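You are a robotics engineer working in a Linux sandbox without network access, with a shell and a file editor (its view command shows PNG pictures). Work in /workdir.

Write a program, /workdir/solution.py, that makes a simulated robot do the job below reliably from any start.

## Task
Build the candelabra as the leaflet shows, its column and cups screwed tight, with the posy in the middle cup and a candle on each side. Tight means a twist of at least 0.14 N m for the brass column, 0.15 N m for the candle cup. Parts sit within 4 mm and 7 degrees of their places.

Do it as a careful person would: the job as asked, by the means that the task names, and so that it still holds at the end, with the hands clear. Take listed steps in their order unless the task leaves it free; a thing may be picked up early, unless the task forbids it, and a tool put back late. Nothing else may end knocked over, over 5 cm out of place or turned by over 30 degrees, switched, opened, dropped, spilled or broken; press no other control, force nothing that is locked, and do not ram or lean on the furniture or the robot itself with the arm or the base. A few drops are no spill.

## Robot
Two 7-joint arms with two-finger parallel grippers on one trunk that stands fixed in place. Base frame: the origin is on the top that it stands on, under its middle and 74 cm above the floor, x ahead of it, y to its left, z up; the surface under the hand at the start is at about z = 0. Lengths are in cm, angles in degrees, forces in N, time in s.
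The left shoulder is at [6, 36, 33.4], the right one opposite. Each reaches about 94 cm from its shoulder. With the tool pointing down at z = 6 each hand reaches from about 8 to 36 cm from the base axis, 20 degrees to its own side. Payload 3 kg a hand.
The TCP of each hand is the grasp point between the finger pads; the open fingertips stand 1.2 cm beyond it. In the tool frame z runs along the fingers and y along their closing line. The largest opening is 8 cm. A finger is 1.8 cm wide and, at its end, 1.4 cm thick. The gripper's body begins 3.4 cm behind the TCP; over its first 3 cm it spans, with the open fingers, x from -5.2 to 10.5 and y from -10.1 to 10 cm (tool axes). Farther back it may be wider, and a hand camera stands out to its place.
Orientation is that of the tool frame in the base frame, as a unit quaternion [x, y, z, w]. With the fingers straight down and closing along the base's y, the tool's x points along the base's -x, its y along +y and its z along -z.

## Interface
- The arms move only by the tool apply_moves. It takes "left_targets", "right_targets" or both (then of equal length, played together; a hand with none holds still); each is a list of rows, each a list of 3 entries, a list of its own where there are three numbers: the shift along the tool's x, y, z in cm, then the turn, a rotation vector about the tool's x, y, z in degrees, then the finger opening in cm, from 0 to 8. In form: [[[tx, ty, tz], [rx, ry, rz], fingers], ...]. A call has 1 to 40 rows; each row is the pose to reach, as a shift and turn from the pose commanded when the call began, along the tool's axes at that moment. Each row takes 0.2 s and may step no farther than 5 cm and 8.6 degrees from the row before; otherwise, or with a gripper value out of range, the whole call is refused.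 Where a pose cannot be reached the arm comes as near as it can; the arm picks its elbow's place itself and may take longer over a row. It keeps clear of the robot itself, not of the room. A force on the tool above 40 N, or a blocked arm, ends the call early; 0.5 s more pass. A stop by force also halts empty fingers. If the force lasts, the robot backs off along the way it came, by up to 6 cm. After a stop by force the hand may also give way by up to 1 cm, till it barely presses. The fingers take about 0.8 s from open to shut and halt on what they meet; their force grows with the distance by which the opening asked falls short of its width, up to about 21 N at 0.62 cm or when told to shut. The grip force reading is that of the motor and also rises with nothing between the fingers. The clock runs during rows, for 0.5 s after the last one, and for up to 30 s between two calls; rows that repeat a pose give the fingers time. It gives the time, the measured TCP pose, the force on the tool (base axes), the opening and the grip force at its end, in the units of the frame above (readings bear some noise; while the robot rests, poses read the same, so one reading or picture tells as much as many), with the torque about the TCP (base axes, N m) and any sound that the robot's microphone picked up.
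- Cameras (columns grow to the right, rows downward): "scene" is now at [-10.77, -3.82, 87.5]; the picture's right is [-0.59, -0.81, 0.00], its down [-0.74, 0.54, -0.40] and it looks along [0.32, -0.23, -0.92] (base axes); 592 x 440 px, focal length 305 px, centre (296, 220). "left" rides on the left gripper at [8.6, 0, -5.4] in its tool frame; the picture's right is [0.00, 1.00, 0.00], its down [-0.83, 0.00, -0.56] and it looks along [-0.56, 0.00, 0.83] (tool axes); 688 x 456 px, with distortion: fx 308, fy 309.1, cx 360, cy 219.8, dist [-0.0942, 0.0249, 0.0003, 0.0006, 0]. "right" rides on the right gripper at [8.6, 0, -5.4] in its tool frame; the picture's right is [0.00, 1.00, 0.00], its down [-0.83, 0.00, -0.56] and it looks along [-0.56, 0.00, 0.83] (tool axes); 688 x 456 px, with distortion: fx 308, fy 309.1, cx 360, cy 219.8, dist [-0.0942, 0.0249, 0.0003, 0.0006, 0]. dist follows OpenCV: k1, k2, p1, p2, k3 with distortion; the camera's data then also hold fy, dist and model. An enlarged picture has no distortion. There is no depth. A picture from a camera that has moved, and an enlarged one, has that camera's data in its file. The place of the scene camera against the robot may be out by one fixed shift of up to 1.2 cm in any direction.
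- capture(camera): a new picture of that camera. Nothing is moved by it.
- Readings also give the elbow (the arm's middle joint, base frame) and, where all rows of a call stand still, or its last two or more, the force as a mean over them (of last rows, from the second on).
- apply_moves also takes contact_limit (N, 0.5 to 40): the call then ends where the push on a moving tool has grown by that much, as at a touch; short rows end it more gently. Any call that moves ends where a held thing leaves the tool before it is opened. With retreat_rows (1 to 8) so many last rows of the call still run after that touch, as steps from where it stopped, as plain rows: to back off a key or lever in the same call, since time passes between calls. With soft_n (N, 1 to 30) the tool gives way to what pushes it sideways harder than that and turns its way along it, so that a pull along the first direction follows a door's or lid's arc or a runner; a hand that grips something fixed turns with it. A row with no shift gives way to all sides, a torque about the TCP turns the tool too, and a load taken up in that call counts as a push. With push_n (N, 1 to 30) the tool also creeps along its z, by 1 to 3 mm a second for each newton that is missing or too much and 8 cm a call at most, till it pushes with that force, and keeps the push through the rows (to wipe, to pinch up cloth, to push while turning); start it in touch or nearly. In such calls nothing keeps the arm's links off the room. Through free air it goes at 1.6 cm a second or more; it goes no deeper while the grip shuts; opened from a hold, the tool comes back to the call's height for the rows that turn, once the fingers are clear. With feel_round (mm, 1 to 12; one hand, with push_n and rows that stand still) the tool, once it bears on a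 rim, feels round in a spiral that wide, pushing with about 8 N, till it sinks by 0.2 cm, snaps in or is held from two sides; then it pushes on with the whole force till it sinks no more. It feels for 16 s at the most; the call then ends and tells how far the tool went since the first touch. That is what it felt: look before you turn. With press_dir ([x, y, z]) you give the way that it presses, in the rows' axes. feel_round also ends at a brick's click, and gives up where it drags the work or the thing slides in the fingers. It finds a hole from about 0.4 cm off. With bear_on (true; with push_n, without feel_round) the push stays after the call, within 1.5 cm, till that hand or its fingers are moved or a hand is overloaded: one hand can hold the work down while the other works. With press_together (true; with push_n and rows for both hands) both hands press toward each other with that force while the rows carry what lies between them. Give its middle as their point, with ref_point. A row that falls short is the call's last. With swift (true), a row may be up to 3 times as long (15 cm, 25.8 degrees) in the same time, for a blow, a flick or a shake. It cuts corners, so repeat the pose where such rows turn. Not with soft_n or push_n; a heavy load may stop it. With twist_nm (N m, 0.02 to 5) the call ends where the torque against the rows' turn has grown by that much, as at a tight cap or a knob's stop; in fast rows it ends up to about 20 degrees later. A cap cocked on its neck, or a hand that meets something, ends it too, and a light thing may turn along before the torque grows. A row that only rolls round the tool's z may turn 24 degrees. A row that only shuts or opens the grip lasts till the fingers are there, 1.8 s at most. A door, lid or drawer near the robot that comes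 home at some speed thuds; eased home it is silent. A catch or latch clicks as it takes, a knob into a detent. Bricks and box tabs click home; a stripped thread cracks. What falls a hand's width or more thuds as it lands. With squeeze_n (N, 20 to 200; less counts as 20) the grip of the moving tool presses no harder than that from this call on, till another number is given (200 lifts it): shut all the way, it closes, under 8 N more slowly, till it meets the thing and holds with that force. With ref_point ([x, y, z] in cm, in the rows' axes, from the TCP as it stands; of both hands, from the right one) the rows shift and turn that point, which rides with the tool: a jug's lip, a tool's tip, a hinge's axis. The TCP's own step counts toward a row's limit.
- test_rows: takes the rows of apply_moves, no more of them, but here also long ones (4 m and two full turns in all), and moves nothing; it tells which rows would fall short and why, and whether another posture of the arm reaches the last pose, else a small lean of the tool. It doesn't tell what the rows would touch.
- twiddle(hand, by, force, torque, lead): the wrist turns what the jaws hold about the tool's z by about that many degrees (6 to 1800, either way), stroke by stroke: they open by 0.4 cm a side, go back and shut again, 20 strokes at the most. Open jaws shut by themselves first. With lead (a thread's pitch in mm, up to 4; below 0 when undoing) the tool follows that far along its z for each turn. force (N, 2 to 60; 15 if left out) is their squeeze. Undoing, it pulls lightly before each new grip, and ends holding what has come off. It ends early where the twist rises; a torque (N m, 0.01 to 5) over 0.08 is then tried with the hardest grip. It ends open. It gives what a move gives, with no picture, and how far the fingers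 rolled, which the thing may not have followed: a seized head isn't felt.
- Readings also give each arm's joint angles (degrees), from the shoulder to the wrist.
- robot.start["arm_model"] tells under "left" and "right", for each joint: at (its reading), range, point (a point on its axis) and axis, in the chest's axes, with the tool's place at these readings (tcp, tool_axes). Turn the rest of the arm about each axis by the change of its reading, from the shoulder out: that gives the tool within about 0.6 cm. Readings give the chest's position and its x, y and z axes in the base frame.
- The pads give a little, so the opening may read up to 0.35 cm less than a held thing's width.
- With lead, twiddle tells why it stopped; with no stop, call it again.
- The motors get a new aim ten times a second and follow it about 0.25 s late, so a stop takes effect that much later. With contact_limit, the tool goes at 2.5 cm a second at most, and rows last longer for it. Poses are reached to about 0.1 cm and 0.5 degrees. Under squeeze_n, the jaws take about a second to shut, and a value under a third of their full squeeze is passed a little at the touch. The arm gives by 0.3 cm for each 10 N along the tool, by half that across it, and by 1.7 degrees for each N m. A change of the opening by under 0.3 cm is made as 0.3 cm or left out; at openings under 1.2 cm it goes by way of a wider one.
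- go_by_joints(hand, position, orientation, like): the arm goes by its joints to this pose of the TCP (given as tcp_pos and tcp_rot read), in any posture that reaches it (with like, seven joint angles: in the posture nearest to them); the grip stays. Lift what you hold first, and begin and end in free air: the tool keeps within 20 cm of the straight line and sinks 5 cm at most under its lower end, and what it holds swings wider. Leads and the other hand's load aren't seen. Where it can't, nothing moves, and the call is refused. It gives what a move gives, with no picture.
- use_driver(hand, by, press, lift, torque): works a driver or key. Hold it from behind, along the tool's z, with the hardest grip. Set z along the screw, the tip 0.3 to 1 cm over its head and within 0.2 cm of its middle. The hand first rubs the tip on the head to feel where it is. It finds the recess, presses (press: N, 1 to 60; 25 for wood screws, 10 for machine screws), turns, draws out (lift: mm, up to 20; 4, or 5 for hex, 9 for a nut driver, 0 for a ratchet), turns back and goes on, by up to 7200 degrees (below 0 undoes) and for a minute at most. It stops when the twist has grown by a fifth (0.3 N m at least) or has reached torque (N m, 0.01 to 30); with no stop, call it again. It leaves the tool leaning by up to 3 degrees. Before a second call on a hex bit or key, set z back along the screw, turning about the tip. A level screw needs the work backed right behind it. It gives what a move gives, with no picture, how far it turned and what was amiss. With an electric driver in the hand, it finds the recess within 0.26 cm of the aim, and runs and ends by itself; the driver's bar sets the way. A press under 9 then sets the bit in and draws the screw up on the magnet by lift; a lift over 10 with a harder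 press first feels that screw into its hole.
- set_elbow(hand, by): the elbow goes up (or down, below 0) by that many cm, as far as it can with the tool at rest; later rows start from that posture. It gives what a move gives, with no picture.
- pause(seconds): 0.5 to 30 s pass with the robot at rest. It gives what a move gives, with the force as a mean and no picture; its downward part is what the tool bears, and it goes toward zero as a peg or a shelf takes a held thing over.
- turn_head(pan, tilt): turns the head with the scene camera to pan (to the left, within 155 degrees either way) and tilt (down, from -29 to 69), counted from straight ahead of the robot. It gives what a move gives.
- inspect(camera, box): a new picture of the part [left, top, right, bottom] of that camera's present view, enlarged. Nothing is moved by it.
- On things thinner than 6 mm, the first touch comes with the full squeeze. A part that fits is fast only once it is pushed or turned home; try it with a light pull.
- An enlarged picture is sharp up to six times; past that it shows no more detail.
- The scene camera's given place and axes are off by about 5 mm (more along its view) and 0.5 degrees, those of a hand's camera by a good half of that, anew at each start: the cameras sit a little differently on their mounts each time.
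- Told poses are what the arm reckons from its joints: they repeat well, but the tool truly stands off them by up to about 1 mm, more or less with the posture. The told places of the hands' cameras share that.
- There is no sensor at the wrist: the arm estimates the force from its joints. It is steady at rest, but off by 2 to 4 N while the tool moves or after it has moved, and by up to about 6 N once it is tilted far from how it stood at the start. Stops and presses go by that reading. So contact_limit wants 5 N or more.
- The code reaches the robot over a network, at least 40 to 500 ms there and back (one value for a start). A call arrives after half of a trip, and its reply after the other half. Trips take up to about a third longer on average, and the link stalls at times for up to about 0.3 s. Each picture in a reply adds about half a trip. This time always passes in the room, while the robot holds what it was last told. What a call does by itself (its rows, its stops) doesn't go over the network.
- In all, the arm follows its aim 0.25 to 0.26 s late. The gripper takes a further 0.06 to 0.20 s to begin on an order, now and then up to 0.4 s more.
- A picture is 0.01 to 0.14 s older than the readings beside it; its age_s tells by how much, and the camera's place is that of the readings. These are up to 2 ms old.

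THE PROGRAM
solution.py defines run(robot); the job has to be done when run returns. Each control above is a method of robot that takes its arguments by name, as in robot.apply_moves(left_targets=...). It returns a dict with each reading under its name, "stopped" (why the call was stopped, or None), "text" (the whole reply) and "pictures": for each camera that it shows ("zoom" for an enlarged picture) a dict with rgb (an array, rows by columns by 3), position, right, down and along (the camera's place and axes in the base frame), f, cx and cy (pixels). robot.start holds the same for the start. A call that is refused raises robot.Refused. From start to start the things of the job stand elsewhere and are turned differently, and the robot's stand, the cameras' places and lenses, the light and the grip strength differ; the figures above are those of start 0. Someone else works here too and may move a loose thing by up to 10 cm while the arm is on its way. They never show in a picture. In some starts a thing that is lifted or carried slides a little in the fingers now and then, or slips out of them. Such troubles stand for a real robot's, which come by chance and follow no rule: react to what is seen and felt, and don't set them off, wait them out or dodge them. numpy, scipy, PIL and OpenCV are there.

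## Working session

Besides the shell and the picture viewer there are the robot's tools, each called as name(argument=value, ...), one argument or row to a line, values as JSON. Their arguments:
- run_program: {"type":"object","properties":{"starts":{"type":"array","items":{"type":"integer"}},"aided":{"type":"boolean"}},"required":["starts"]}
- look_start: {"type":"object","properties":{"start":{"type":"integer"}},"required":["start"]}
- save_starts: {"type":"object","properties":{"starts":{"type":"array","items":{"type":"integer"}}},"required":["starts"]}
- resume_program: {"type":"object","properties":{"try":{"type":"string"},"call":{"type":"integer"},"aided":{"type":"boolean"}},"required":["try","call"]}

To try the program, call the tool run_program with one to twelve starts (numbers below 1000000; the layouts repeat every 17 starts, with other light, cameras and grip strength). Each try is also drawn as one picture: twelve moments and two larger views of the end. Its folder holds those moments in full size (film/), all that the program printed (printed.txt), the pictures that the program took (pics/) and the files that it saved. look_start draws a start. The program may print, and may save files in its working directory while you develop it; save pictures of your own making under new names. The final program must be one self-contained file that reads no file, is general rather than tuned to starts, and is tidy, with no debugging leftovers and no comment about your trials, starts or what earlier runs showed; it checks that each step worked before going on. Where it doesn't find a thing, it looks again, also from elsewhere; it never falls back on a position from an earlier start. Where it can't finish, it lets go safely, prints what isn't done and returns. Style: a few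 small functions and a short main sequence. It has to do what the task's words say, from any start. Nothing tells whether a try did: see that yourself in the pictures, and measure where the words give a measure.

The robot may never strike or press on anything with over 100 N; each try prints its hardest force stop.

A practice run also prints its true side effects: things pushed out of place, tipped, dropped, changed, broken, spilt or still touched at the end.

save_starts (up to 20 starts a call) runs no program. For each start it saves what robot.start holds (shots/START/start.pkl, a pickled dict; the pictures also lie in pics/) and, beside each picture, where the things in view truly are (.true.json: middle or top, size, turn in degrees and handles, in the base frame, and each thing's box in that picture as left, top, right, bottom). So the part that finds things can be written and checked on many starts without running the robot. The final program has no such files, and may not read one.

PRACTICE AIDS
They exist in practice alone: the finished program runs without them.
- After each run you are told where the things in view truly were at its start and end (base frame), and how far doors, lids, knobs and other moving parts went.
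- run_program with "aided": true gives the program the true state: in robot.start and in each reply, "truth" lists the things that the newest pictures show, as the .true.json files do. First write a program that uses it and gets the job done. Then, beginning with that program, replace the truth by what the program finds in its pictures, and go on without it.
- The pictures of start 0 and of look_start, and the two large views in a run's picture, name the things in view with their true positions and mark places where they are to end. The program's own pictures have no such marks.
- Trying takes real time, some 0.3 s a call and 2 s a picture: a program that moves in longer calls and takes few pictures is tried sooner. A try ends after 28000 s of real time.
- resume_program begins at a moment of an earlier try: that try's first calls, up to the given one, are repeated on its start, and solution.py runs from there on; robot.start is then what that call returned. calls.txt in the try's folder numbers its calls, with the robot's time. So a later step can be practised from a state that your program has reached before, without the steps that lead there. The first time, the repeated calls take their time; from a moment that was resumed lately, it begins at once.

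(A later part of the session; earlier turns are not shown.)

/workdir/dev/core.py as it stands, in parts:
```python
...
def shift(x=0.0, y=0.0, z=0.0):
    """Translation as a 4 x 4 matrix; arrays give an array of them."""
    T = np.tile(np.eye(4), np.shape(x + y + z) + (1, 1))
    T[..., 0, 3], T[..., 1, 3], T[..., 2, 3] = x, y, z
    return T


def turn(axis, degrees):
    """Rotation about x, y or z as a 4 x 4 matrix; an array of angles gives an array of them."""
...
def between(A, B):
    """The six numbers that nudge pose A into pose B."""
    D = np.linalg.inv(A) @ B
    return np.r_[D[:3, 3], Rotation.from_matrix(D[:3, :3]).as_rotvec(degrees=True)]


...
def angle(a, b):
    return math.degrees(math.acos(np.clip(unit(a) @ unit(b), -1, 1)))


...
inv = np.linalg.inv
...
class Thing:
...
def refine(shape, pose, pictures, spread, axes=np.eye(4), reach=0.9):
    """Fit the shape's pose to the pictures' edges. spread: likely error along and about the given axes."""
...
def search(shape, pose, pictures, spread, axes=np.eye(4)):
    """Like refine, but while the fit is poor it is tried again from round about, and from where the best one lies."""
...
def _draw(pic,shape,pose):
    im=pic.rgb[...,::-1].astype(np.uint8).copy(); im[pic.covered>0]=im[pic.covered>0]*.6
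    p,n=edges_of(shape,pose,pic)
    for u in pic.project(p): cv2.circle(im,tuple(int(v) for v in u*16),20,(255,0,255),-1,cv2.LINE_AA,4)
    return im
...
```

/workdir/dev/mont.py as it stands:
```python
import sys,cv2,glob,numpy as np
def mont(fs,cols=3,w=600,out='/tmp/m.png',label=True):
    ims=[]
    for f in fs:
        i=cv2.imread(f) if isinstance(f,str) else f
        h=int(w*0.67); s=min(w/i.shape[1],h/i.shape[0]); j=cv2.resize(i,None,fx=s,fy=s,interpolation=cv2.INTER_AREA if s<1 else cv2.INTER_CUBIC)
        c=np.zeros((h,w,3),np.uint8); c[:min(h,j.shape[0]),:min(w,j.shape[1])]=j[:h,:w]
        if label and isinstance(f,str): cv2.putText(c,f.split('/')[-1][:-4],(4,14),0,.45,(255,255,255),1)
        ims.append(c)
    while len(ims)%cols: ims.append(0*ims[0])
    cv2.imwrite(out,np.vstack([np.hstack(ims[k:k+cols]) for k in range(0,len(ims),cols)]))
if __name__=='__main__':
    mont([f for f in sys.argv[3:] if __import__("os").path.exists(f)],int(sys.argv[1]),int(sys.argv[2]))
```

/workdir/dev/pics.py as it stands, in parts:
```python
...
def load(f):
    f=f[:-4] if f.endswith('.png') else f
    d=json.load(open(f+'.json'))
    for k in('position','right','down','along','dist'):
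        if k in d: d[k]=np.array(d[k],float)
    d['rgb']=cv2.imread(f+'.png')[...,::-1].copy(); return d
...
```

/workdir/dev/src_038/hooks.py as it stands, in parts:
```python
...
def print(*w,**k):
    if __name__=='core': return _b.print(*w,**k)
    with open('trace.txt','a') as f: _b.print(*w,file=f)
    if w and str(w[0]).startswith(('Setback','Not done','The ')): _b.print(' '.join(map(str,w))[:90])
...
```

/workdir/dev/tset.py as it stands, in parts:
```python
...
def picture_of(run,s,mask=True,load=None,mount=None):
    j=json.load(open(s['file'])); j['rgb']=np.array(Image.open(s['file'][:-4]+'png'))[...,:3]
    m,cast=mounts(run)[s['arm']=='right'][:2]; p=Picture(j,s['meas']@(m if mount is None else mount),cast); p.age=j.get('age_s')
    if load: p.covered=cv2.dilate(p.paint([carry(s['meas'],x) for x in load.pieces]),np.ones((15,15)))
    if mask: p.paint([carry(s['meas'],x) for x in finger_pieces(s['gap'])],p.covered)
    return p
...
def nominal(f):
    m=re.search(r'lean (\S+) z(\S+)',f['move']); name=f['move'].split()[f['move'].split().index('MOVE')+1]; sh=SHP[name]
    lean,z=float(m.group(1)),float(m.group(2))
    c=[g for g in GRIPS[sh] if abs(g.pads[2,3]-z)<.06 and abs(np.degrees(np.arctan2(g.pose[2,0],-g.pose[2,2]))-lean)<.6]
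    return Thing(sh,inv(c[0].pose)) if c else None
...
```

```bash
cd /workdir && cat dev/tset.py && cat dev/hooks.py && cat dev/mk.sh && ./py -c "
import pickle
L=pickle.load(open('dev/loads.pkl','rb'))
print(len(L)); print({k:(v if not hasattr(v,'shape') else v.shape) for k,v in L[5].items()})
"
```

```text
"the close-up fits of a run with their pictures and truth"
from mock import *
import re,os
def calls_of(run):
    f=open(f'/workdir/runs/{run}/calls.pkl','rb'); C=[]
    while 1:
        try: C.append(pickle.load(f))
        except EOFError: return C
def vec(s): return np.array([float(x) for x in re.findall(r'-?\d+\.\d*',s)])
M0=MOUNT
def shots_of(run):
    "per picture: dict(t,file,meas)"
    fs=sorted((f for f in glob.glob(f'/workdir/runs/{run}/pics/*.json') if not os.path.basename(f).startswith('000')),key=lambda f:int(os.path.basename(f).split('_')[0]))
    P=[l.split() for l in open(f'/workdir/runs/{run}/calls.txt')]; P=[l for l in P if l[-1] in('inspect','capture')]; out=[]
    extra=[]
    if os.path.exists(f'/workdir/runs/{run}/calls.pkl'):
        now={}
        for c,a,r in calls_of(run):
            now.update(r)
            if c in('inspect','capture'):
                n=a['camera']; extra.append(dict(arm=n,gap=now.get(n+'_finger_gap',8),read=nudge(np.r_[now[n+'_tcp_pos'],Rotation.from_quat(now[n+'_tcp_rot']).as_rotvec(degrees=True)])))
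    for i,(f,l) in enumerate(zip(fs,P)):
        j=json.load(open(f)); C=np.eye(4); C[:3,:3]=Rotation.from_matrix(np.array([j['right'],j['down'],j['along']]).T).as_matrix(); C[:3,3]=j['position']
        out.append(dict(t=float(l[1])-.1,file=f,meas=C@inv(M0),zoom=l[-1]=='inspect',**(extra[i] if extra else {})))
    return out
_M={}
def mounts(run):
    if run not in _M:
        c=f'/workdir/runs/{run}/recal.pkl'
        if not os.path.exists(c):
            A=pickle.load(open(sorted(glob.glob(f'/workdir/runs/{run}/state_*'))[0],'rb'))['arms']; S=shots_of(run); out=[]
            import core; core.trace=lambda *w:None
            for i in (0,1):
                ps=[]
                for s in S[3*i:3*i+3]:
                    j=json.load(open(s['file'])); j['rgb']=np.array(Image.open(s['file'][:-4]+'png'))[...,:3]; ps.append(Picture(j,MOUNT))
                out.append((true_mount(ps,8.0),A[i][1]))
            pickle.dump(out,open(c,'wb'))
        _M[run]=pickle.load(open(c,'rb'))
    return _M[run]
def picture_of(run,s,mask=True,load=None,mount=None):
    j=json.load(open(s['file'])); j['rgb']=np.array(Image.open(s['file'][:-4]+'png'))[...,:3]
    m,cast=mounts(run)[s['arm']=='right'][:2]; p=Picture(j,s['meas']@(m if mount is None else mount),cast); p.age=j.get('age_s')
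    if load: p.covered=cv2.dilate(p.paint([carry(s['meas'],x) for x in load.pieces]),np.ones((15,15)))
    if mask: p.paint([carry(s['meas'],x) for x in finger_pieces(s['gap'])],p.covered)
    return p
SHP={s.name:s for s in KIT+[SEAT_TOP]}
def fits_of(run):
    "per traced fit: dict(tag,shape,t,mid,moved,q,truth,shots,move)"
    S=[s for s in shots_of(run) if s['zoom']][4:]; out=[]; i=0; move=None
    for l in open(f'/workdir/runs/{run}/trace.txt'):
        if 'MOVE' in l: move=l
        m=re.match(r'\[ *(\d+)\] +(look|load|support|sight) (\w+) (\[.*?\]) moved (\[.*?\]) (\S+)deg q (\S+) x (\S+) *(err .*)?',l)
        y=re.match(r'\[ *(\d+)\] +yaw',l)
        if y and not m:
            t=int(y.group(1))
            while i<len(S) and S[i]['t']<t-.6: i+=1
        if not m: continue
        t=int(m.group(1)); tag=m.group(2)
        while i<len(S) and S[i]['t']<t-(9 if tag=='support' else .6): i+=1
        if tag=='support':
            n=2 if SHP[m.group(3)] in(FOOT,SEAT_TOP,DISH) else 1
            while i+n-1<len(S) and S[i+n-1]['t']<t-.6: i+=1
        else: n=1
        shots=S[i:i+n]; i+=n
        mid=vec(m.group(4))
        for s in shots:
            s.setdefault('arm','left' if ' left ' in move else 'right')
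            if tag=='load': s['gap']=float(m.group(8))
        out.append(dict(run=run,tag=tag,shape=SHP[m.group(3)],t=t,mid=mid,moved=vec(m.group(5)),q=float(m.group(7)),truth=mid-vec(m.group(9)) if m.group(9) else None,shots=shots,move=move))
    return out
RUNS38=[os.path.basename(d) for d in sorted(glob.glob('/workdir/runs/038_start*'))]
def nominal(f):
    m=re.search(r'lean (\S+) z(\S+)',f['move']); name=f['move'].split()[f['move'].split().index('MOVE')+1]; sh=SHP[name]
    lean,z=float(m.group(1)),float(m.group(2))
    c=[g for g in GRIPS[sh] if abs(g.pads[2,3]-z)<.06 and abs(np.degrees(np.arctan2(g.pose[2,0],-g.pose[2,2]))-lean)<.6]
    return Thing(sh,inv(c[0].pose)) if c else None
RUNS=[os.path.basename(d) for d in sorted(glob.glob('/workdir/runs/03[578]_start*'))]
# development hooks; pasted after the sources in dev/core.py
import pickle as _pk, time as _time
np.set_printoptions(precision=2,suppress=True,linewidth=170)
MOST_SETBACKS=6
def trace_error(why):
    import traceback
    if not isinstance(why,Failed): print(traceback.format_exc())
import builtins as _b,os as _os
def print(*w,**k):
    if __name__=='core': return _b.print(*w,**k)
    with open('trace.txt','a') as f: _b.print(*w,file=f)
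    if w and str(w[0]).startswith(('Setback','Not done','The ')): _b.print(' '.join(map(str,w))[:90])
_S=dict(t=0,n=0,rig=None,truth=None,cp=0)
def log_call(control,arguments,reply):
    _S['t']=reply.get('t',_S['t']); _S['n']+=1
    if __name__!='core':
        with open('calls.pkl','ab') as f: _pk.dump((control,{k:v for k,v in arguments.items() if 'targets' not in k},{k:v for k,v in reply.items() if k not in('pictures','truth','text')}),f)
    if reply.get('truth') is not None and control in('capture','inspect'): _S['truth']=reply['truth']
    for l in reply['text'].split('\n'):
        if 'sound' in l or 'heard' in l or 'short' in l: print('      >>',control,l[:200])
_N={'foot':'candelabra foot','branch':'candelabra branch','seat':'candelabra branch','dish':'drip dish','candle':'short dinner candle','posy':'taped posy','column':'brass column','cup':'candle cup'}
def _draw(pic,shape,pose):
    im=pic.rgb[...,::-1].astype(np.uint8).copy(); im[pic.covered>0]=im[pic.covered>0]*.6
    p,n=edges_of(shape,pose,pic)
    for u in pic.project(p): cv2.circle(im,tuple(int(v) for v in u*16),20,(255,0,255),-1,cv2.LINE_AA,4)
    return im
def _g(g): return 'lean %.0f z%.1f'%(np.degrees(np.arctan2(g.pose[2,0],-g.pose[2,2])),g.pads[2,3])
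def trace(*w):
    head='[%5.0f]'%_S['t']
    if len(w)==7 and isinstance(w[1],Shape):
        tag,shape,before,pose,q,extra,pics=w
        th=Thing(shape,pose); d=th.middle-Thing(shape,before).middle
        tr=[np.array(t['centre']) for t in _S['truth'] or [] if t['name']==_N.get(shape.name) and shape.name!='seat']
        e=min((th.middle-c for c in tr),key=norm) if tr else None
        name='f%04d_%s_%s.jpg'%(_S['t'],tag,shape.name)
        quiet=tag=='sight' and q>.5 and _S.get('last')=='stroke'
        if tag=='sight' and _S.get('last')=='stroke' and tr:
            t=min((t for t in _S['truth'] if t['name']==_N[shape.name]),key=lambda t:norm(th.middle-t['centre'])); print(head,'  yaw',t['yaw'],t['centre'],t['tilt'],'err',e)
        if quiet: return
        cv2.imwrite(name,np.hstack([_draw(p,shape,pose) for p in pics]))
        print(head,' ',tag,shape.name,th.middle,'moved',d,'%.1fdeg'%angle(before[:3,2],pose[:3,2]),'q %.2f x %.2f'%(q,extra),'' if e is None else 'err %s'%e)
    elif w[0]=='move':
        _S['last']='move'; m=w[1]; print(head,'MOVE',m.thing.shape.name,m.thing.middle.round(1),m.arm.name,_g(m.grip) if m.grip else 'SHOVE','->',m.step[1] if m.step else '' if not m.grip else ('station',m.leave.poses[0][:3,3].round(1)),'cost %.1f'%m.cost,'cpu %.0f'%_time.process_time())
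    else: _S['last']=w[0]; print(head,' ',*[round(float(x),2) if isinstance(x,float) else x for x in w])
_SH={s.name:s for s in KIT+STANDS}
def checkpoint(scene):
    if scene.clutter is None or scene.held: return
    f=lambda L:[(t.shape.name,t.pose) for t in L]
    _pk.dump(dict(t=_S['t'],clutter=scene.clutter,stands=f(scene.stands),loose=f(scene.loose),built=[STEPS.index(s) for s in scene.built],site=scene.site,
        arms=[(a.mount,a.cast,a.aim,a.opening,{k:v for k,v in a.lens.items()}) for a in scene.rig.arms]),open('state_%07.1f.pkl'%_S['t'],'wb'))
def restored(robot,path):
    d=_pk.load(open(path,'rb')); robot.start.setdefault('pictures',{})
    for n,a in zip(('left','right'),d['arms']): robot.start['pictures'].setdefault(n,a[4])
    rig=Rig(robot)
    for a,s in zip(rig.arms,d['arms']): a.mount,a.cast,a.aim,a.opening,a.lens=s
    f=lambda L:[Thing(_SH[n],p) for n,p in L]
    return Scene(rig,d['clutter'],f(d['stands']),f(d['loose']),[STEPS[i] for i in d['built']],d['site'])
def dump_survey(pictures):
    _pk.dump([dict(rgb=cv2.imencode('.png',p.rgb.astype(np.uint8))[1],covered=np.packbits(p.covered>0),pose=p.pose,f=p.focal,c=p.middle,dist=p.dist,
        cast=(np.log(cv2.GaussianBlur(p.rgb,(0,0),.6)[0,0]+6)@[1,-1,0]-p.red[0,0],np.log(cv2.GaussianBlur(p.rgb,(0,0),.6)[0,0]+6)@[0,1,-1]-p.yellow[0,0])) for p in pictures],open('survey_%04d.pkl'%_S['t'],'wb'))
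def load_survey(path):
    out=[]
    for d in _pk.load(open(path,'rb')):
        p=Picture(dict(rgb=cv2.imdecode(d['rgb'],1),f=d['f'][0],fy=d['f'][1],cx=d['c'][0],cy=d['c'][1],dist=d['dist']),d['pose'],d['cast'])
        p.covered=np.unpackbits(d['covered'])[:p.covered.size].reshape(p.covered.shape); out.append(p)
    return out
_trace=trace
def trace(*w):
    _trace(*[x.split(';')[0].replace('stopped in ','').replace('the force on the tool changed by as much as was asked','touch')[:140] if isinstance(x,str) else x for x in w])
Shape.__repr__=lambda s:s.name
#!/bin/bash
# solution.py = dev build (self-contained, with traces); optional extra file appended
cd /workdir; ./build; cat dev/core.py $1 > solution.py
413
{'run': '035_start12', 'tag': 'load', 'shape': 'column', 't': 192, 'mid': (3,), 'moved': (3,), 'q': 0.97, 'truth': (3,), 'shots': [{'t': 192.6, 'file': '/workdir/runs/035_start12/pics/130_zoom.json', 'meas': array([[ 2.62407957e-01,  9.64948712e-01,  4.00582567e-03,
         2.21849230e+01],
       [ 9.64949215e-01, -2.62386867e-01, -5.11306278e-03,
        -3.24617379e+00],
       [-3.88276730e-03,  5.20712669e-03, -9.99978905e-01,
         1.27035057e+01],
       [ 0.00000000e+00,  0.00000000e+00,  0.00000000e+00,
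         1.00000000e+00]]), 'zoom': True, 'arm': 'right', 'gap': 2.51}], 'move': '[  170] MOVE column [14.5 13.5  3.5] right lean 0 z6.0 -> 0.0 cost 5.0 cpu 88\n'}
```

```bash
cd /workdir && cat src/h_find.py && ls runs/038_start45/pics | head -8 && cat runs/038_start45/pics/$(ls runs/038_start45/pics | grep json | sed -n 8p)
```

```text
CELL = 0.4
FINE = (np.arange(-6, 54, CELL), np.arange(-76, 76, CELL), np.arange(CELL / 2, 13, CELL))
COARSE = (np.arange(-4, 70.0), np.arange(-86, 87.0), np.arange(0.5, 28))


def gather(pictures, maps, grid):
    """For each cell of the grid: the sum of the maps of the pictures that show it, and their number."""
    size = [len(axis) for axis in grid]
    total, count = np.zeros(size + [maps[0].shape[2]], np.float32), np.zeros(size, np.float32)
    for k, x in enumerate(grid[0]):
        cells = lattice([x], *grid[1:]).reshape(*size[1:], 3)
        for picture, image in zip(pictures, maps):
            u = picture.project(cells)
            shown = picture.shows(u)
            total[k] += sample(image, u).reshape(total[k].shape) * shown[..., None]
            count[k] += shown
    return total, count


def colour_hulls(pictures):
    """For each colour: how far the pictures agree that a cell of the fine grid has it."""
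    colours = ['brass', 'wax', 'tape', 'wood', 'flower']
    maps = [(255 * np.dstack([picture.likeness(colour) for colour in colours])).astype(np.uint8) for picture in pictures]
    total, count = gather(pictures, maps, FINE)
    return {colour: (total[..., k] / 255 / np.maximum(count, 1.3)) ** 2 for k, colour in enumerate(colours)}


def cell_of(points):
    index = np.round((points - [axis[0] for axis in FINE]) / CELL).astype(int)
    return tuple(np.moveaxis(index.clip(0, [len(axis) - 1 for axis in FINE]), -1, 0))


def guesses(shape, rest, hulls, count):
    """The poses of one kind of rest that best match the hull of the shape's colour: (score, pose)."""
    random, hull, pose = np.random.default_rng(0), hulls[shape.colour], shape.rested(*rest)
    body = carry(pose, shape.cloud)
    box = random.uniform(body.min(0) - 1.2, body.max(0) + 1.2, (8000, 3))
    beside = cKDTree(body[:, :2]).query(box[:, :2])[0] > 0.45
    shell = box[beside & (cKDTree(body).query(box)[0] < 1.1) & (box[:, 2] > rest[1] + 0.2)]
    heart = body[np.argmin(norm(body - body.mean(0)))]
    strong = np.argwhere(hull[:, :, cell_of(heart)[2]] > 0.3)
    spots = np.column_stack([FINE[0][strong[:, 0]], FINE[1][strong[:, 1]], np.zeros(len(strong))])
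    spots = thinned(spots, 0.8 if len(spots) > 4000 else CELL / 2)
    upright = rest[0] % 180 == 0
    yaws = [0.0] if upright and shape.round else np.arange(0, 180 if upright else 360, 10 if shape.round else 4)
    turned = turn('z', yaws) @ shift(-heart[0], -heart[1])

    def mean(volume, points):
        points = random.permutation(points)[:100]
        return np.array([volume[cell_of(spots[:, None] + carry(T, points))].mean(1) for T in turned])

    score = mean(hull, body) - mean(hull, shell)
    if shape is POSY:
        score *= 1 + 0.7 * mean(hulls['tape'], carry(pose, shape.body))
    found = []
    while len(found) < count and score.size and score.max() > 0.25:
        i, k = np.unravel_index(np.argmax(score), score.shape)
        found.append((score[i, k], shift(*spots[k]) @ turned[i] @ pose))
        score[:, norm(spots - spots[k]) < max(2, np.ptp(body[:, 0]) / 3)] = 0
    return found


def colour_share(thing, pictures):
    """The share of the thing's outline that has its colour. Of the posy, some of the tape has to show."""
    points, values = carry(thing.pose, thing.shape.body[::7]), [[0.0]]
    colour, weight = ('tape', 2.5) if thing.shape is POSY else (thing.shape.colour, 1.0)
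    for picture in pictures:
        u, blooms = picture.project(points), picture.paint([carry(thing.pose, piece) for piece in thing.shape.blooms])
        values.append(lookup(picture.likeness(colour), u)[picture.shows(u) & (lookup(blooms, u) == 0)])
    return min(weight * np.concatenate(values).mean(), 1.0)


def unlikely(thing, rest, known):
    """A forfeit for a rest that doesn't agree with what lies under the thing, or that is rare."""
    under = [other.shape.height for other in known if other.shape in STANDS
             and (abs(carry(inv(other.pose), thing.middle[None])) < other.shape.cloud.max(0))[0, :2].all()]
    agrees = 0 < rest[1] <= under[0] + 0.85 if under else rest[1] == 0
    return 0.2 * (not agrees) + 0.08 * (rest[0] == 180) + 0.2 * (thing.shape is DISH and rest[1] == 0.8)


def either_way(thing):
    """The thing's pose, and for a lying one that looks much the same from both ends, the reverse."""
    alike = thing.shape in (COLUMN, CUP, CANDLE) and 45 < thing.tilt < 135
    return [about(shift(*thing.middle), way) @ thing.pose for way in [0, 180][:1 + alike]]


def candidates(shape, count, hulls, pictures, known):
    """Things of the shape that may be there, fitted to the pictures: (merit, thing)."""
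    rough = [(score - unlikely(Thing(shape, pose), rest, known), pose)
             for rest in shape.rests for score, pose in guesses(shape, rest, hulls, count + 3)]
    for score, pose in sorted(rough, key=lambda guess: -guess[0])[:3 + 3 * count]:
        fits = [refine(shape, twin, pictures, [0.3, 0.3, 0.05, 0, 0, 3]) for twin in either_way(Thing(shape, pose))]
        pose, quality = max(fits, key=lambda fit: fit[1])
        yield 0.7 * quality * colour_share(Thing(shape, pose), pictures) + 0.6 * score, Thing(shape, pose)


def find(wanted, hulls, pictures, known):
    """The wanted shapes, as far as they are seen clear of the known things."""
    fitted = [fit for shape in dict.fromkeys(wanted)
              for fit in candidates(shape, wanted.count(shape), hulls, pictures, known)]
    found, wanted = [], list(wanted)
    for merit, thing in sorted(fitted, key=lambda fit: -fit[0]):
        thing.merit = merit  # DEV
        ALL.append(thing)  # DEV
        rivals = [other.cloud for other in known + found if other.shape.colour == thing.shape.colour]
        shared = rivals and np.mean(cKDTree(np.vstack(rivals)).query(thing.cloud[::5])[0] < 0.5) > 0.2
        if merit > (0.42 if thing.shape is POSY else 0.55) and thing.shape in wanted and not shared:
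            found.append(thing)
            wanted.remove(thing.shape)
            hulls[thing.shape.colour][cell_of(thing.cloud)] = 0
    return found


def unexplained(picture, things):
    """The pixels that show neither the work top, the floor behind the robot, nor one of the things."""
    plain = picture.likeness('table')
    for thing in things:
        inside = cv2.dilate(picture.paint(thing.pieces), np.ones((7, 7))) > 0
        own = 1.0 if thing.shape is POSY else 1 - picture.likeness('flower')
        plain = np.maximum(plain, inside * own)
    behind = picture.on_level(lattice(*map(np.arange, plain.shape))[:, ::-1], 0)[:, 0] < -4
    return cv2.medianBlur(((plain < 0.4) & ~behind.reshape(plain.shape)).astype(np.uint8), 5).astype(np.float32)


def clutter_in(pictures, things):
    """Points of whatever else stands on the top: the cells that no picture sees through."""
    plain, views = gather(pictures, [1 - unexplained(picture, things)[..., None] for picture in pictures], COARSE)
    free, cells = plain[..., 0] > 0.5, lattice(*COARSE)
    apart = cKDTree(np.vstack([thing.cloud for thing in things])).query(cells, distance_upper_bound=2)[0] > 1.2
    apart &= (norm(cells[:, :2] - [2, 0]) > 8) & (norm(abs(cells[:, :2]) - [6, 36]) > 13)
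    solid = ~free & apart.reshape(free.shape) & (COARSE[2] < ceiling(~free[..., 0] & (views[..., 0] > 0))[..., None])
    solid[..., 0] &= ndimage.binary_opening(solid[..., 0] & (views[..., 0] > 0), np.ones((2, 2)))
    for level in range(1, solid.shape[2]):
        below = solid[..., level - 1]
        solid[..., level] &= (views[..., level] > 2) | below | ndimage.binary_dilation(below) & (views[..., level] > 0)
    lumps = ndimage.label(solid)[0]
    solid &= np.bincount(lumps.ravel())[lumps] > 8
    solid = np.maximum.accumulate(solid[..., ::-1], axis=2)[..., ::-1]
    return cells[(solid & ~ndimage.binary_erosion(solid)).ravel()]


def ceiling(footprints):
    """How high things can be: only the wide leaflets are tall, and they lean back from their front edges."""
    wide = ndimage.binary_opening(footprints, np.ones((15, 15)))
    front = ndimage.minimum_filter1d(np.where(wide.any(0), wide.argmax(0), 99), 7)
    behind = np.arange(len(wide))[:, None] - front
    return np.where(behind < -6, 19, 2 * behind + 1.5)


ALL = []  # DEV
000_left.json
000_left.png
000_right.json
000_right.png
000_scene.json
000_scene.png
002_left.json
002_left.png
{"position": [49.63, 6.42, 47.52], "right": [0.0, 1.0, -0.0008], "down": [0.8261, 0.0005, 0.5636], "along": [0.5636, -0.0007, -0.8261], "f": 811.9, "cx": 784.6, "cy": -124.6, "age_s": 0.025}
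```

```bash
cd /workdir && cat > /tmp/e1.py <<'EOF'
from tset import *
import core,sys,collections
core.trace=lambda *w:None
L=pickle.load(open('dev/loads.pkl','rb'))
part=int(sys.argv[1])
out=[]
for i,f in enumerate(L):
    if i%2!=part or f['truth'] is None or not f['shots']: continue
    n=nominal(f)
    if n is None: continue
    sh=n.shape; s=f['shots'][0]
    if s['gap']<.8: continue
    start=s['meas']@n.pose
    R=s['meas'][:3,:3]
    row=dict(i=i,run=f['run'],t=f['t'],shape=sh.name,lean=re.search(r'lean (\S+)',f['move']).group(1),nom=(Thing(sh,start).middle-f['truth'])@R,old=(f['mid']-f['truth'])@R)
    for mask in (True,False):
        p=picture_of(f['run'],s,mask)
        for nm,spread in (('a',[0.25,0.02,0.25,0.5,3,0.5]),('b',[0.15,0.02,0.12,0.5,1.5,0.5])):
            pose,q=refine(sh,start,[p],spread,s['meas'],0.9 if nm=='a' else 0.5)
            row[nm+str(int(mask))]=np.r_[(Thing(sh,pose).middle-f['truth'])@R,q,angle(pose[:3,2],start[:3,2])]
    out.append(row)
pickle.dump(out,open(f'/tmp/e1_{part}.pkl','wb'))
EOF
(time ./py /tmp/e1.py 0 & ./py /tmp/e1.py 1; wait) 2>&1 | tail -5
cat > /tmp/e1r.py <<'EOF'
import pickle,numpy as np,collections,sys
np.set_printoptions(precision=2,suppress=True,linewidth=200)
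R=sum((pickle.load(open(f'/tmp/e1_{p}.pkl','rb')) for p in (0,1)),[])
G=collections.defaultdict(list)
for r in R: G[r['shape'],r['lean'] if r['shape']=='dish' else ''].append(r)
keys=[k for k in R[0] if k not in('i','run','t','shape','lean')]
for g,rs in sorted(G.items()):
    print(g,len(rs))
    for k in keys:
        a=np.array([r[k] for r in rs]); print('   ',k,'med',np.median(a,0),'sd',a[:,:3].std(0),'max',abs(a[:,:3]-np.median(a[:,:3],0)).max(0))
EOF
./py /tmp/e1r.py
```

```text
real	0m52.469s
user	0m51.847s
sys	0m0.247s
('branch', '') 44
    nom med [-0.04 -0.01 -0.15] sd [0.21 0.05 0.24] max [0.61 0.12 0.73]
    old med [-0.03 -0.   -0.01] sd [0.17 0.07 0.5 ] max [0.69 0.2  1.7 ]
    a1 med [-0.08 -0.01 -0.1   0.86  0.66] sd [0.27 0.05 0.32] max [0.9  0.12 1.16]
    b1 med [-0.08 -0.01 -0.1   0.89  0.56] sd [0.2  0.05 0.26] max [0.7  0.12 0.84]
    a0 med [-0.08 -0.01 -0.1   0.84  0.66] sd [0.24 0.05 0.26] max [0.89 0.12 0.99]
    b0 med [-0.08 -0.01 -0.1   0.86  0.54] sd [0.19 0.05 0.23] max [0.63 0.11 0.73]
('candle', '') 49
    nom med [-0.22 -0.03 -0.03] sd [0.14 0.06 0.11] max [0.38 0.12 0.29]
    old med [-0.02 -0.02  0.11] sd [0.13 0.06 0.17] max [0.27 0.12 0.54]
    a1 med [-0.17 -0.03 -0.06  0.94  0.61] sd [0.11 0.06 0.11] max [0.33 0.13 0.34]
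    b1 med [-0.19 -0.03 -0.02  0.95  0.35] sd [0.13 0.06 0.11] max [0.37 0.12 0.3 ]
    a0 med [-0.16 -0.03 -0.07  0.95  0.65] sd [0.11 0.06 0.11] max [0.31 0.13 0.26]
    b0 med [-0.18 -0.03 -0.03  0.95  0.37] sd [0.13 0.06 0.1 ] max [0.36 0.13 0.27]
('column', '') 67
    nom med [-0.01 -0.   -0.11] sd [0.09 0.06 0.09] max [0.36 0.16 0.28]
    old med [-0.01  0.   -0.01] sd [0.06 0.05 0.04] max [0.21 0.13 0.12]
    a1 med [-0.04  0.   -0.1   0.96  0.37] sd [0.07 0.06 0.09] max [0.17 0.15 0.24]
    b1 med [-0.03  0.   -0.11  0.96  0.29] sd [0.08 0.06 0.09] max [0.35 0.16 0.24]
    a0 med [-0.03  0.   -0.11  0.94  0.35] sd [0.07 0.06 0.09] max [0.18 0.15 0.2 ]
    b0 med [-0.03  0.   -0.11  0.95  0.28] sd [0.08 0.06 0.09] max [0.37 0.15 0.23]
('cup', '') 99
    nom med [-0.02 -0.   -0.07] sd [0.08 0.06 0.09] max [0.23 0.14 0.18]
    old med [ 0.    0.   -0.03] sd [0.08 0.06 0.06] max [0.31 0.22 0.26]
    a1 med [-0.02  0.01 -0.1   0.94  0.21] sd [0.07 0.06 0.09] max [0.22 0.15 0.23]
    b1 med [-0.02  0.   -0.1   0.94  0.2 ] sd [0.06 0.06 0.09] max [0.17 0.15 0.23]
    a0 med [-0.02  0.   -0.11  0.94  0.2 ] sd [0.06 0.06 0.09] max [0.17 0.16 0.23]
    b0 med [-0.02  0.   -0.11  0.94  0.2 ] sd [0.06 0.06 0.09] max [0.17 0.16 0.23]
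('dish', '-15') 20
    nom med [-0.07 -0.   -0.1 ] sd [0.11 0.06 0.06] max [0.39 0.12 0.12]
    old med [-0.11 -0.02  0.02] sd [0.11 0.06 0.08] max [0.24 0.18 0.19]
    a1 med [-0.1  -0.   -0.1   0.74  0.5 ] sd [0.07 0.05 0.07] max [0.17 0.12 0.16]
    b1 med [-0.09  0.   -0.1   0.73  0.48] sd [0.11 0.05 0.07] max [0.47 0.12 0.21]
    a0 med [-0.06  0.   -0.12  0.73  0.68] sd [0.07 0.06 0.12] max [0.24 0.12 0.5 ]
    b0 med [-0.05  0.   -0.13  0.72  0.62] sd [0.12 0.06 0.07] max [0.51 0.12 0.19]
('dish', '-25') 1
    nom med [-0.09  0.02 -0.08] sd [0. 0. 0.] max [0. 0. 0.]
    old med [-0.18  0.03  0.15] sd [0. 0. 0.] max [0. 0. 0.]
    a1 med [-0.12  0.02 -0.07  0.8   0.1 ] sd [0. 0. 0.] max [0. 0. 0.]
    b1 med [-0.11  0.02 -0.08  0.78  0.12] sd [0. 0. 0.] max [0. 0. 0.]
    a0 med [-0.1   0.02 -0.09  0.76  0.16] sd [0. 0. 0.] max [0. 0. 0.]
    b0 med [-0.09  0.02 -0.09  0.74  0.17] sd [0. 0. 0.] max [0. 0. 0.]
('dish', '0') 16
    nom med [-0.07 -0.02 -0.15] sd [0.09 0.07 0.08] max [0.18 0.17 0.14]
    old med [-0.09  0.03  0.03] sd [0.06 0.06 0.06] max [0.16 0.15 0.14]
    a1 med [-0.09 -0.02 -0.1   0.74  0.41] sd [0.06 0.07 0.05] max [0.16 0.17 0.11]
    b1 med [-0.08 -0.02 -0.11  0.73  0.4 ] sd [0.05 0.07 0.05] max [0.14 0.17 0.1 ]
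    a0 med [-0.03 -0.02 -0.13  0.72  0.42] sd [0.05 0.07 0.04] max [0.12 0.17 0.09]
    b0 med [-0.05 -0.02 -0.13  0.72  0.42] sd [0.05 0.07 0.04] max [0.11 0.17 0.09]
('dish', '15') 27
    nom med [-0.05 -0.    0.04] sd [0.07 0.05 0.07] max [0.18 0.09 0.19]
    old med [-0.02  0.   -0.  ] sd [0.04 0.06 0.03] max [0.1  0.15 0.1 ]
    a1 med [-0.06  0.    0.04  0.83  0.36] sd [0.04 0.05 0.05] max [0.1  0.09 0.18]
    b1 med [-0.07  0.    0.04  0.83  0.31] sd [0.04 0.05 0.05] max [0.09 0.09 0.18]
    a0 med [-0.05  0.    0.03  0.78  0.45] sd [0.04 0.05 0.05] max [0.09 0.09 0.17]
    b0 med [-0.05  0.    0.03  0.79  0.39] sd [0.04 0.05 0.05] max [0.09 0.09 0.18]
('dish', '25') 7
    nom med [-0.01  0.03  0.1 ] sd [0.09 0.02 0.03] max [0.17 0.03 0.06]
    old med [0.04 0.02 0.01] sd [0.06 0.04 0.03] max [0.1  0.08 0.06]
    a1 med [-0.04  0.03  0.07  0.95  0.23] sd [0.05 0.02 0.02] max [0.08 0.03 0.05]
    b1 med [-0.04  0.03  0.07  0.96  0.23] sd [0.05 0.02 0.02] max [0.08 0.03 0.05]
    a0 med [-0.04  0.03  0.06  0.94  0.26] sd [0.05 0.02 0.02] max [0.08 0.03 0.05]
    b0 med [-0.04  0.03  0.06  0.94  0.27] sd [0.05 0.02 0.02] max [0.08 0.03 0.05]
('dish', '35') 7
    nom med [ 0.01  0.05 -0.05] sd [0.09 0.06 0.11] max [0.14 0.13 0.16]
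    old med [-0.03  0.09 -0.02] sd [0.08 0.08 0.08] max [0.17 0.17 0.18]
    a1 med [-0.06  0.04  0.    0.96  0.37] sd [0.03 0.06 0.09] max [0.05 0.11 0.17]
    b1 med [-0.06  0.04  0.01  0.96  0.34] sd [0.03 0.06 0.09] max [0.06 0.11 0.18]
    a0 med [-0.06  0.04  0.    0.92  0.33] sd [0.03 0.06 0.09] max [0.05 0.11 0.17]
    b0 med [-0.06  0.04  0.    0.91  0.33] sd [0.03 0.06 0.09] max [0.05 0.11 0.17]
('dish', '45') 9
    nom med [-0.03  0.   -0.08] sd [0.16 0.05 0.12] max [0.42 0.11 0.28]
    old med [0.01 0.08 0.01] sd [0.11 0.08 0.13] max [0.2  0.21 0.22]
    a1 med [-0.06  0.    0.    0.98  0.67] sd [0.03 0.06 0.08] max [0.07 0.12 0.24]
    b1 med [-0.06  0.    0.    0.99  0.36] sd [0.04 0.06 0.09] max [0.08 0.12 0.25]
    a0 med [-0.06  0.   -0.    0.93  0.92] sd [0.03 0.06 0.09] max [0.07 0.12 0.25]
    b0 med [-0.06  0.    0.    0.94  0.52] sd [0.03 0.06 0.09] max [0.07 0.12 0.25]
('foot', '') 20
    nom med [-0.06  0.01 -0.2 ] sd [0.05 0.05 0.11] max [0.11 0.11 0.25]
    old med [-0.02 -0.01 -0.03] sd [0.08 0.06 0.06] max [0.16 0.11 0.1 ]
    a1 med [-0.04  0.   -0.1   0.9   0.26] sd [0.05 0.06 0.08] max [0.09 0.12 0.16]
    b1 med [-0.04  0.   -0.1   0.93  0.26] sd [0.05 0.06 0.08] max [0.09 0.12 0.16]
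    a0 med [-0.04  0.   -0.1   0.79  0.28] sd [0.05 0.06 0.09] max [0.09 0.12 0.16]
    b0 med [-0.04  0.   -0.1   0.81  0.28] sd [0.05 0.06 0.09] max [0.09 0.12 0.16]
('posy', '') 28
    nom med [-0.01 -0.02 -0.04] sd [0.2  0.06 0.12] max [0.66 0.18 0.42]
    old med [-0.06 -0.    0.08] sd [0.17 0.06 0.19] max [0.71 0.13 0.73]
    a1 med [-0.05 -0.03 -0.06  0.87  0.09] sd [0.11 0.06 0.09] max [0.27 0.18 0.23]
    b1 med [-0.03 -0.03 -0.05  0.79  0.04] sd [0.2  0.06 0.12] max [0.67 0.18 0.38]
    a0 med [-0.06 -0.03 -0.05  0.91  0.12] sd [0.11 0.06 0.08] max [0.25 0.19 0.22]
    b0 med [-0.03 -0.03 -0.05  0.83  0.05] sd [0.2  0.06 0.11] max [0.67 0.18 0.37]
```

```bash
cd /workdir && cat > /tmp/e1r.py <<'EOF'
import pickle,numpy as np,collections,sys
np.set_printoptions(precision=2,suppress=True,linewidth=200)
R=sorted(sum((pickle.load(open(f'/tmp/e1_{p}.pkl','rb')) for p in (0,1)),[]),key=lambda r:r['i'])
for r in R:
    if max(abs(r['nom']).max(),abs(r['a1'][:3]).max(),abs(r['a0'][:3]).max())>.33 and r['shape']!='candle': print(r['i'],r['run'][2:],r['t'],r['shape'],r['lean'],'nom',r['nom'],'old',r['old'],'a1',r['a1'],'a0',r['a0'])
EOF
./py /tmp/e1r.py
```

```text
140 7_start2 1180 posy -75 nom [-0.16 -0.06 -0.46] old [-0.15  0.    0.03] a1 [-0.04 -0.06 -0.29  0.64  0.19] a0 [-0.07 -0.06 -0.24  0.63  0.06]
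168 7_start3 1390 posy -62 nom [0.65 0.02 0.09] old [0.05 0.06 0.01] a1 [ 0.23  0.02 -0.14  0.68  0.7 ] a0 [ 0.18  0.03 -0.07  0.84  0.74]
169 7_start3 1391 posy -62 nom [ 0.59 -0.01  0.07] old [-0.08  0.05  0.03] a1 [ 0.16 -0.01 -0.16  0.74  0.72] a0 [ 0.13 -0.01 -0.11  0.73  0.73]
281 8_start39 628 dish -15 nom [-0.12 -0.04 -0.04] old [ 0.01 -0.02 -0.01] a1 [-0.21 -0.04 -0.15  0.42  1.78] a0 [-0.15 -0.05  0.38  0.35  3.25]
282 8_start39 646 dish -15 nom [-0.46 -0.   -0.18] old [-0.09  0.07 -0.01] a1 [-0.28 -0.   -0.11  0.43  7.84] a0 [-0.3   0.   -0.09  0.4   8.15]
362 8_start46 376 branch 15 nom [-0.65 -0.02 -0.88] old [-0.39 -0.09 -1.2 ] a1 [-0.98 -0.01 -1.14  0.27  2.67] a0 [-0.97 -0.01 -1.09  0.29  2.75]
363 8_start46 378 branch 15 nom [-0.59  0.03 -0.87] old [-0.41 -0.01 -1.29] a1 [-0.86  0.04 -1.26  0.36  3.11] a0 [-0.5   0.02 -0.85  0.34  1.09]
364 8_start46 406 branch 15 nom [-0.54 -0.03 -0.82] old [-0.4  -0.01 -1.32] a1 [-0.78 -0.02 -1.17  0.37  2.55] a0 [-0.44 -0.02 -0.81  0.33  1.32]
365 8_start46 428 branch 15 nom [-0.49 -0.03 -0.79] old [-0.47 -0.2  -1.55] a1 [-0.58 -0.03 -0.9   0.26  0.46] a0 [-0.57 -0.03 -0.9   0.28  0.61]
366 8_start46 525 branch 15 nom [-0.63  0.06 -0.52] old [-0.72 -0.18 -1.71] a1 [-0.96  0.06 -0.26  0.31  0.06] a0 [-0.97  0.06 -0.27  0.35  0.13]
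367 8_start46 528 branch 15 nom [-0.65 -0.05 -0.57] old [-0.52 -0.19 -1.6 ] a1 [-0.88 -0.05 -0.28  0.25  1.61] a0 [-0.82 -0.05 -0.3   0.31  1.71]
370 8_start48 202 column -42 nom [ 0.35  0.01 -0.16] old [0.03 0.12 0.03] a1 [-0.08  0.01  0.14  0.98  1.91] a0 [-0.03  0.01  0.08  0.82  1.63]
377 8_start48 527 dish 45 nom [ 0.39 -0.01 -0.35] old [ 0.18  0.08 -0.15] a1 [-0.03  0.   -0.08  0.99  0.87] a0 [-0.03  0.   -0.07  0.93  1.14]
```

```bash
cd /workdir && cat > /tmp/e2.py <<'EOF'
from tset import *
import core,sys,collections
core.trace=lambda *w:None
L=pickle.load(open('dev/loads.pkl','rb'))
ims=[]
for i in (362,366,281,282):
    f=L[i]; n=nominal(f); sh=n.shape; s=f['shots'][0]; R=s['meas'][:3,:3]
    print(i,f['move'].strip())
    for mask in (True,False):
        p=picture_of(f['run'],s,mask); fits=[]
        for x,z,a in itertools.product((-.7,0,.7),(-.6,0,.6,1.2),(-8,0,8)):
            start=s['meas']@shift(x,0,z)@turn('y',a)@n.pose
            pose,q=refine(sh,start,[p],[0.25,0.02,0.25,0.5,3,0.5],s['meas'])
            fits.append((q,(x,z,a),(Thing(sh,pose).middle-f['truth'])@R,between(s['meas'],pose@inv(n.pose)),pose))
        fits.sort(key=lambda t:-t[0])
        for t in fits[:4]: print('  ',mask,round(t[0],2),*t[1:4])
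        cv2.imwrite(f'/tmp/l{i}_{int(mask)}.jpg',core._draw(p,sh,fits[0][4]))
EOF
./py /tmp/e2.py && python3 dev/mont.py 2 688 /tmp/l362_0.jpg /tmp/l366_0.jpg /tmp/l281_0.jpg /tmp/l282_0.jpg
```

```text
362 [  361] MOVE branch [ 41.2 -11.9   3.6] right lean 15 z4.3 -> 0.0 cost 5.8 cpu 136
   True 0.72 (0, -0.6, 8) [-0.39 -0.02 -1.51] [ 0.11 -0.   -0.66  0.15 10.74  0.07]
   True 0.71 (0, 0, 8) [-0.29 -0.02 -1.07] [ 0.17  0.   -0.22  0.1  13.64  0.07]
   True 0.56 (0.7, 0.6, 0) [ 0.5  -0.03 -0.44] [ 1.13 -0.01  0.43  0.12  0.9  -0.41]
   True 0.45 (0, 0.6, 8) [-0.77 -0.03  0.19] [-0.26 -0.01  1.04  0.07 10.49 -0.45]
   False 0.66 (0, -0.6, 8) [-0.37 -0.02 -1.39] [ 0.13 -0.   -0.54  0.15 11.49  0.08]
   False 0.65 (0, 0, 8) [-0.27 -0.02 -0.97] [ 0.19 -0.   -0.12  0.08 14.3   0.08]
   False 0.46 (0.7, 0.6, 8) [ 0.14 -0.02 -0.2 ] [ 0.62 -0.    0.65 -0.03 12.86  0.15]
   False 0.45 (0, 0.6, 8) [-0.67 -0.03  0.15] [-0.18 -0.01  1.    0.11 11.82 -0.4 ]
366 [  510] MOVE branch [ 41.1 -11.8   3.5] right lean 15 z4.3 -> 0.0 cost 10.4 cpu 156
   True 0.36 (0, 1.2, 8) [-0.71  0.06  0.2 ] [-0.19 -0.    0.7   0.    8.21 -0.44]
   True 0.36 (0, 0, 8) [-0.51  0.06  0.11] [ 0.   -0.    0.6  -0.04  8.88 -0.37]
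   True 0.33 (0.7, 0.6, 8) [ 0.17  0.07 -0.17] [ 0.68  0.    0.33 -0.03  9.16 -0.08]
   True 0.33 (0.7, 0, 8) [ 0.08  0.06 -0.11] [ 0.56 -0.    0.38 -0.01 11.17  0.07]
   False 0.41 (0, 0, 8) [-0.5   0.06  0.1 ] [ 0.01 -0.    0.6  -0.07  8.94 -0.37]
   False 0.4 (0.7, 0, 8) [ 0.02  0.06 -0.1 ] [ 0.47  0.    0.39  0.06 13.72  0.02]
   False 0.37 (-0.7, 0.6, 0) [-1.34  0.06 -0.03] [-0.67 -0.    0.5   0.01 -3.16 -0.14]
   False 0.36 (0, 0.6, 0) [-0.96  0.07  0.06] [-0.37  0.    0.57 -0.03  2.89  0.09]
281 [  598] MOVE dish [39.6 35.9  2.2] left lean -15 z1.0 -> 0.0 cost 10.8 cpu 229
   True 0.73 (0, -0.6, -8) [-0.03 -0.04  0.02] [ 0.15  0.    0.05 -0.38 -8.66  0.07]
   True 0.72 (0.7, 0.6, -8) [-0.02 -0.04  0.01] [ 0.16  0.    0.04 -0.24 -8.61  0.04]
   True 0.71 (0, 0, -8) [-0.07 -0.03  0.04] [ 0.11  0.01  0.08 -0.38 -8.91  0.07]
   True 0.66 (0, 0.6, -8) [-0.29 -0.04  0.2 ] [ -0.1   -0.     0.23   0.01 -10.17   0.  ]
   False 0.69 (0.7, 0, -8) [-0.02 -0.03  0.01] [ 0.16  0.01  0.04 -0.3  -8.61  0.05]
   False 0.68 (0, -0.6, -8) [-0.03 -0.04  0.01] [ 0.16  0.    0.05 -0.39 -8.62  0.07]
   False 0.67 (0, 0, -8) [-0.05 -0.03  0.03] [ 0.14  0.01  0.06 -0.37 -8.76  0.07]
   False 0.55 (0, 0.6, -8) [-0.34 -0.05  0.23] [ -0.14  -0.01   0.26   0.15 -10.34  -0.02]
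282 [  598] MOVE dish [39.6 35.9  2.2] left lean -15 z1.0 -> 0.0 cost 10.8 cpu 229
   True 0.67 (0, 0, -8) [-0.27 -0.01  0.16] [  0.32  -0.01   0.33  -0.05 -16.31   0.  ]
   True 0.57 (0.7, 0, -8) [ 0.2 -0.  -0.2] [  0.76  -0.    -0.04  -0.04 -12.81   0.01]
   True 0.57 (0.7, 0.6, -8) [-0.05 -0.01 -0.01] [  0.52  -0.01   0.16  -0.23 -14.65   0.04]
   True 0.52 (0, 1.2, -8) [-0.56 -0.    0.65] [ -0.01  -0.     0.81  -0.09 -12.     0.03]
   False 0.59 (0, 0, -8) [-0.28 -0.01  0.17] [  0.3   -0.01   0.34  -0.09 -16.41   0.01]
   False 0.57 (0.7, 0, -8) [-0.   -0.   -0.05] [  0.57  -0.     0.11  -0.16 -14.38   0.03]
   False 0.51 (0.7, 0.6, -8) [-0.1  -0.01  0.04] [  0.47  -0.01   0.21  -0.18 -14.97   0.04]
   False 0.46 (0, 1.2, -8) [-0.57 -0.    0.65] [ -0.02  -0.     0.82  -0.06 -12.03   0.02]
```

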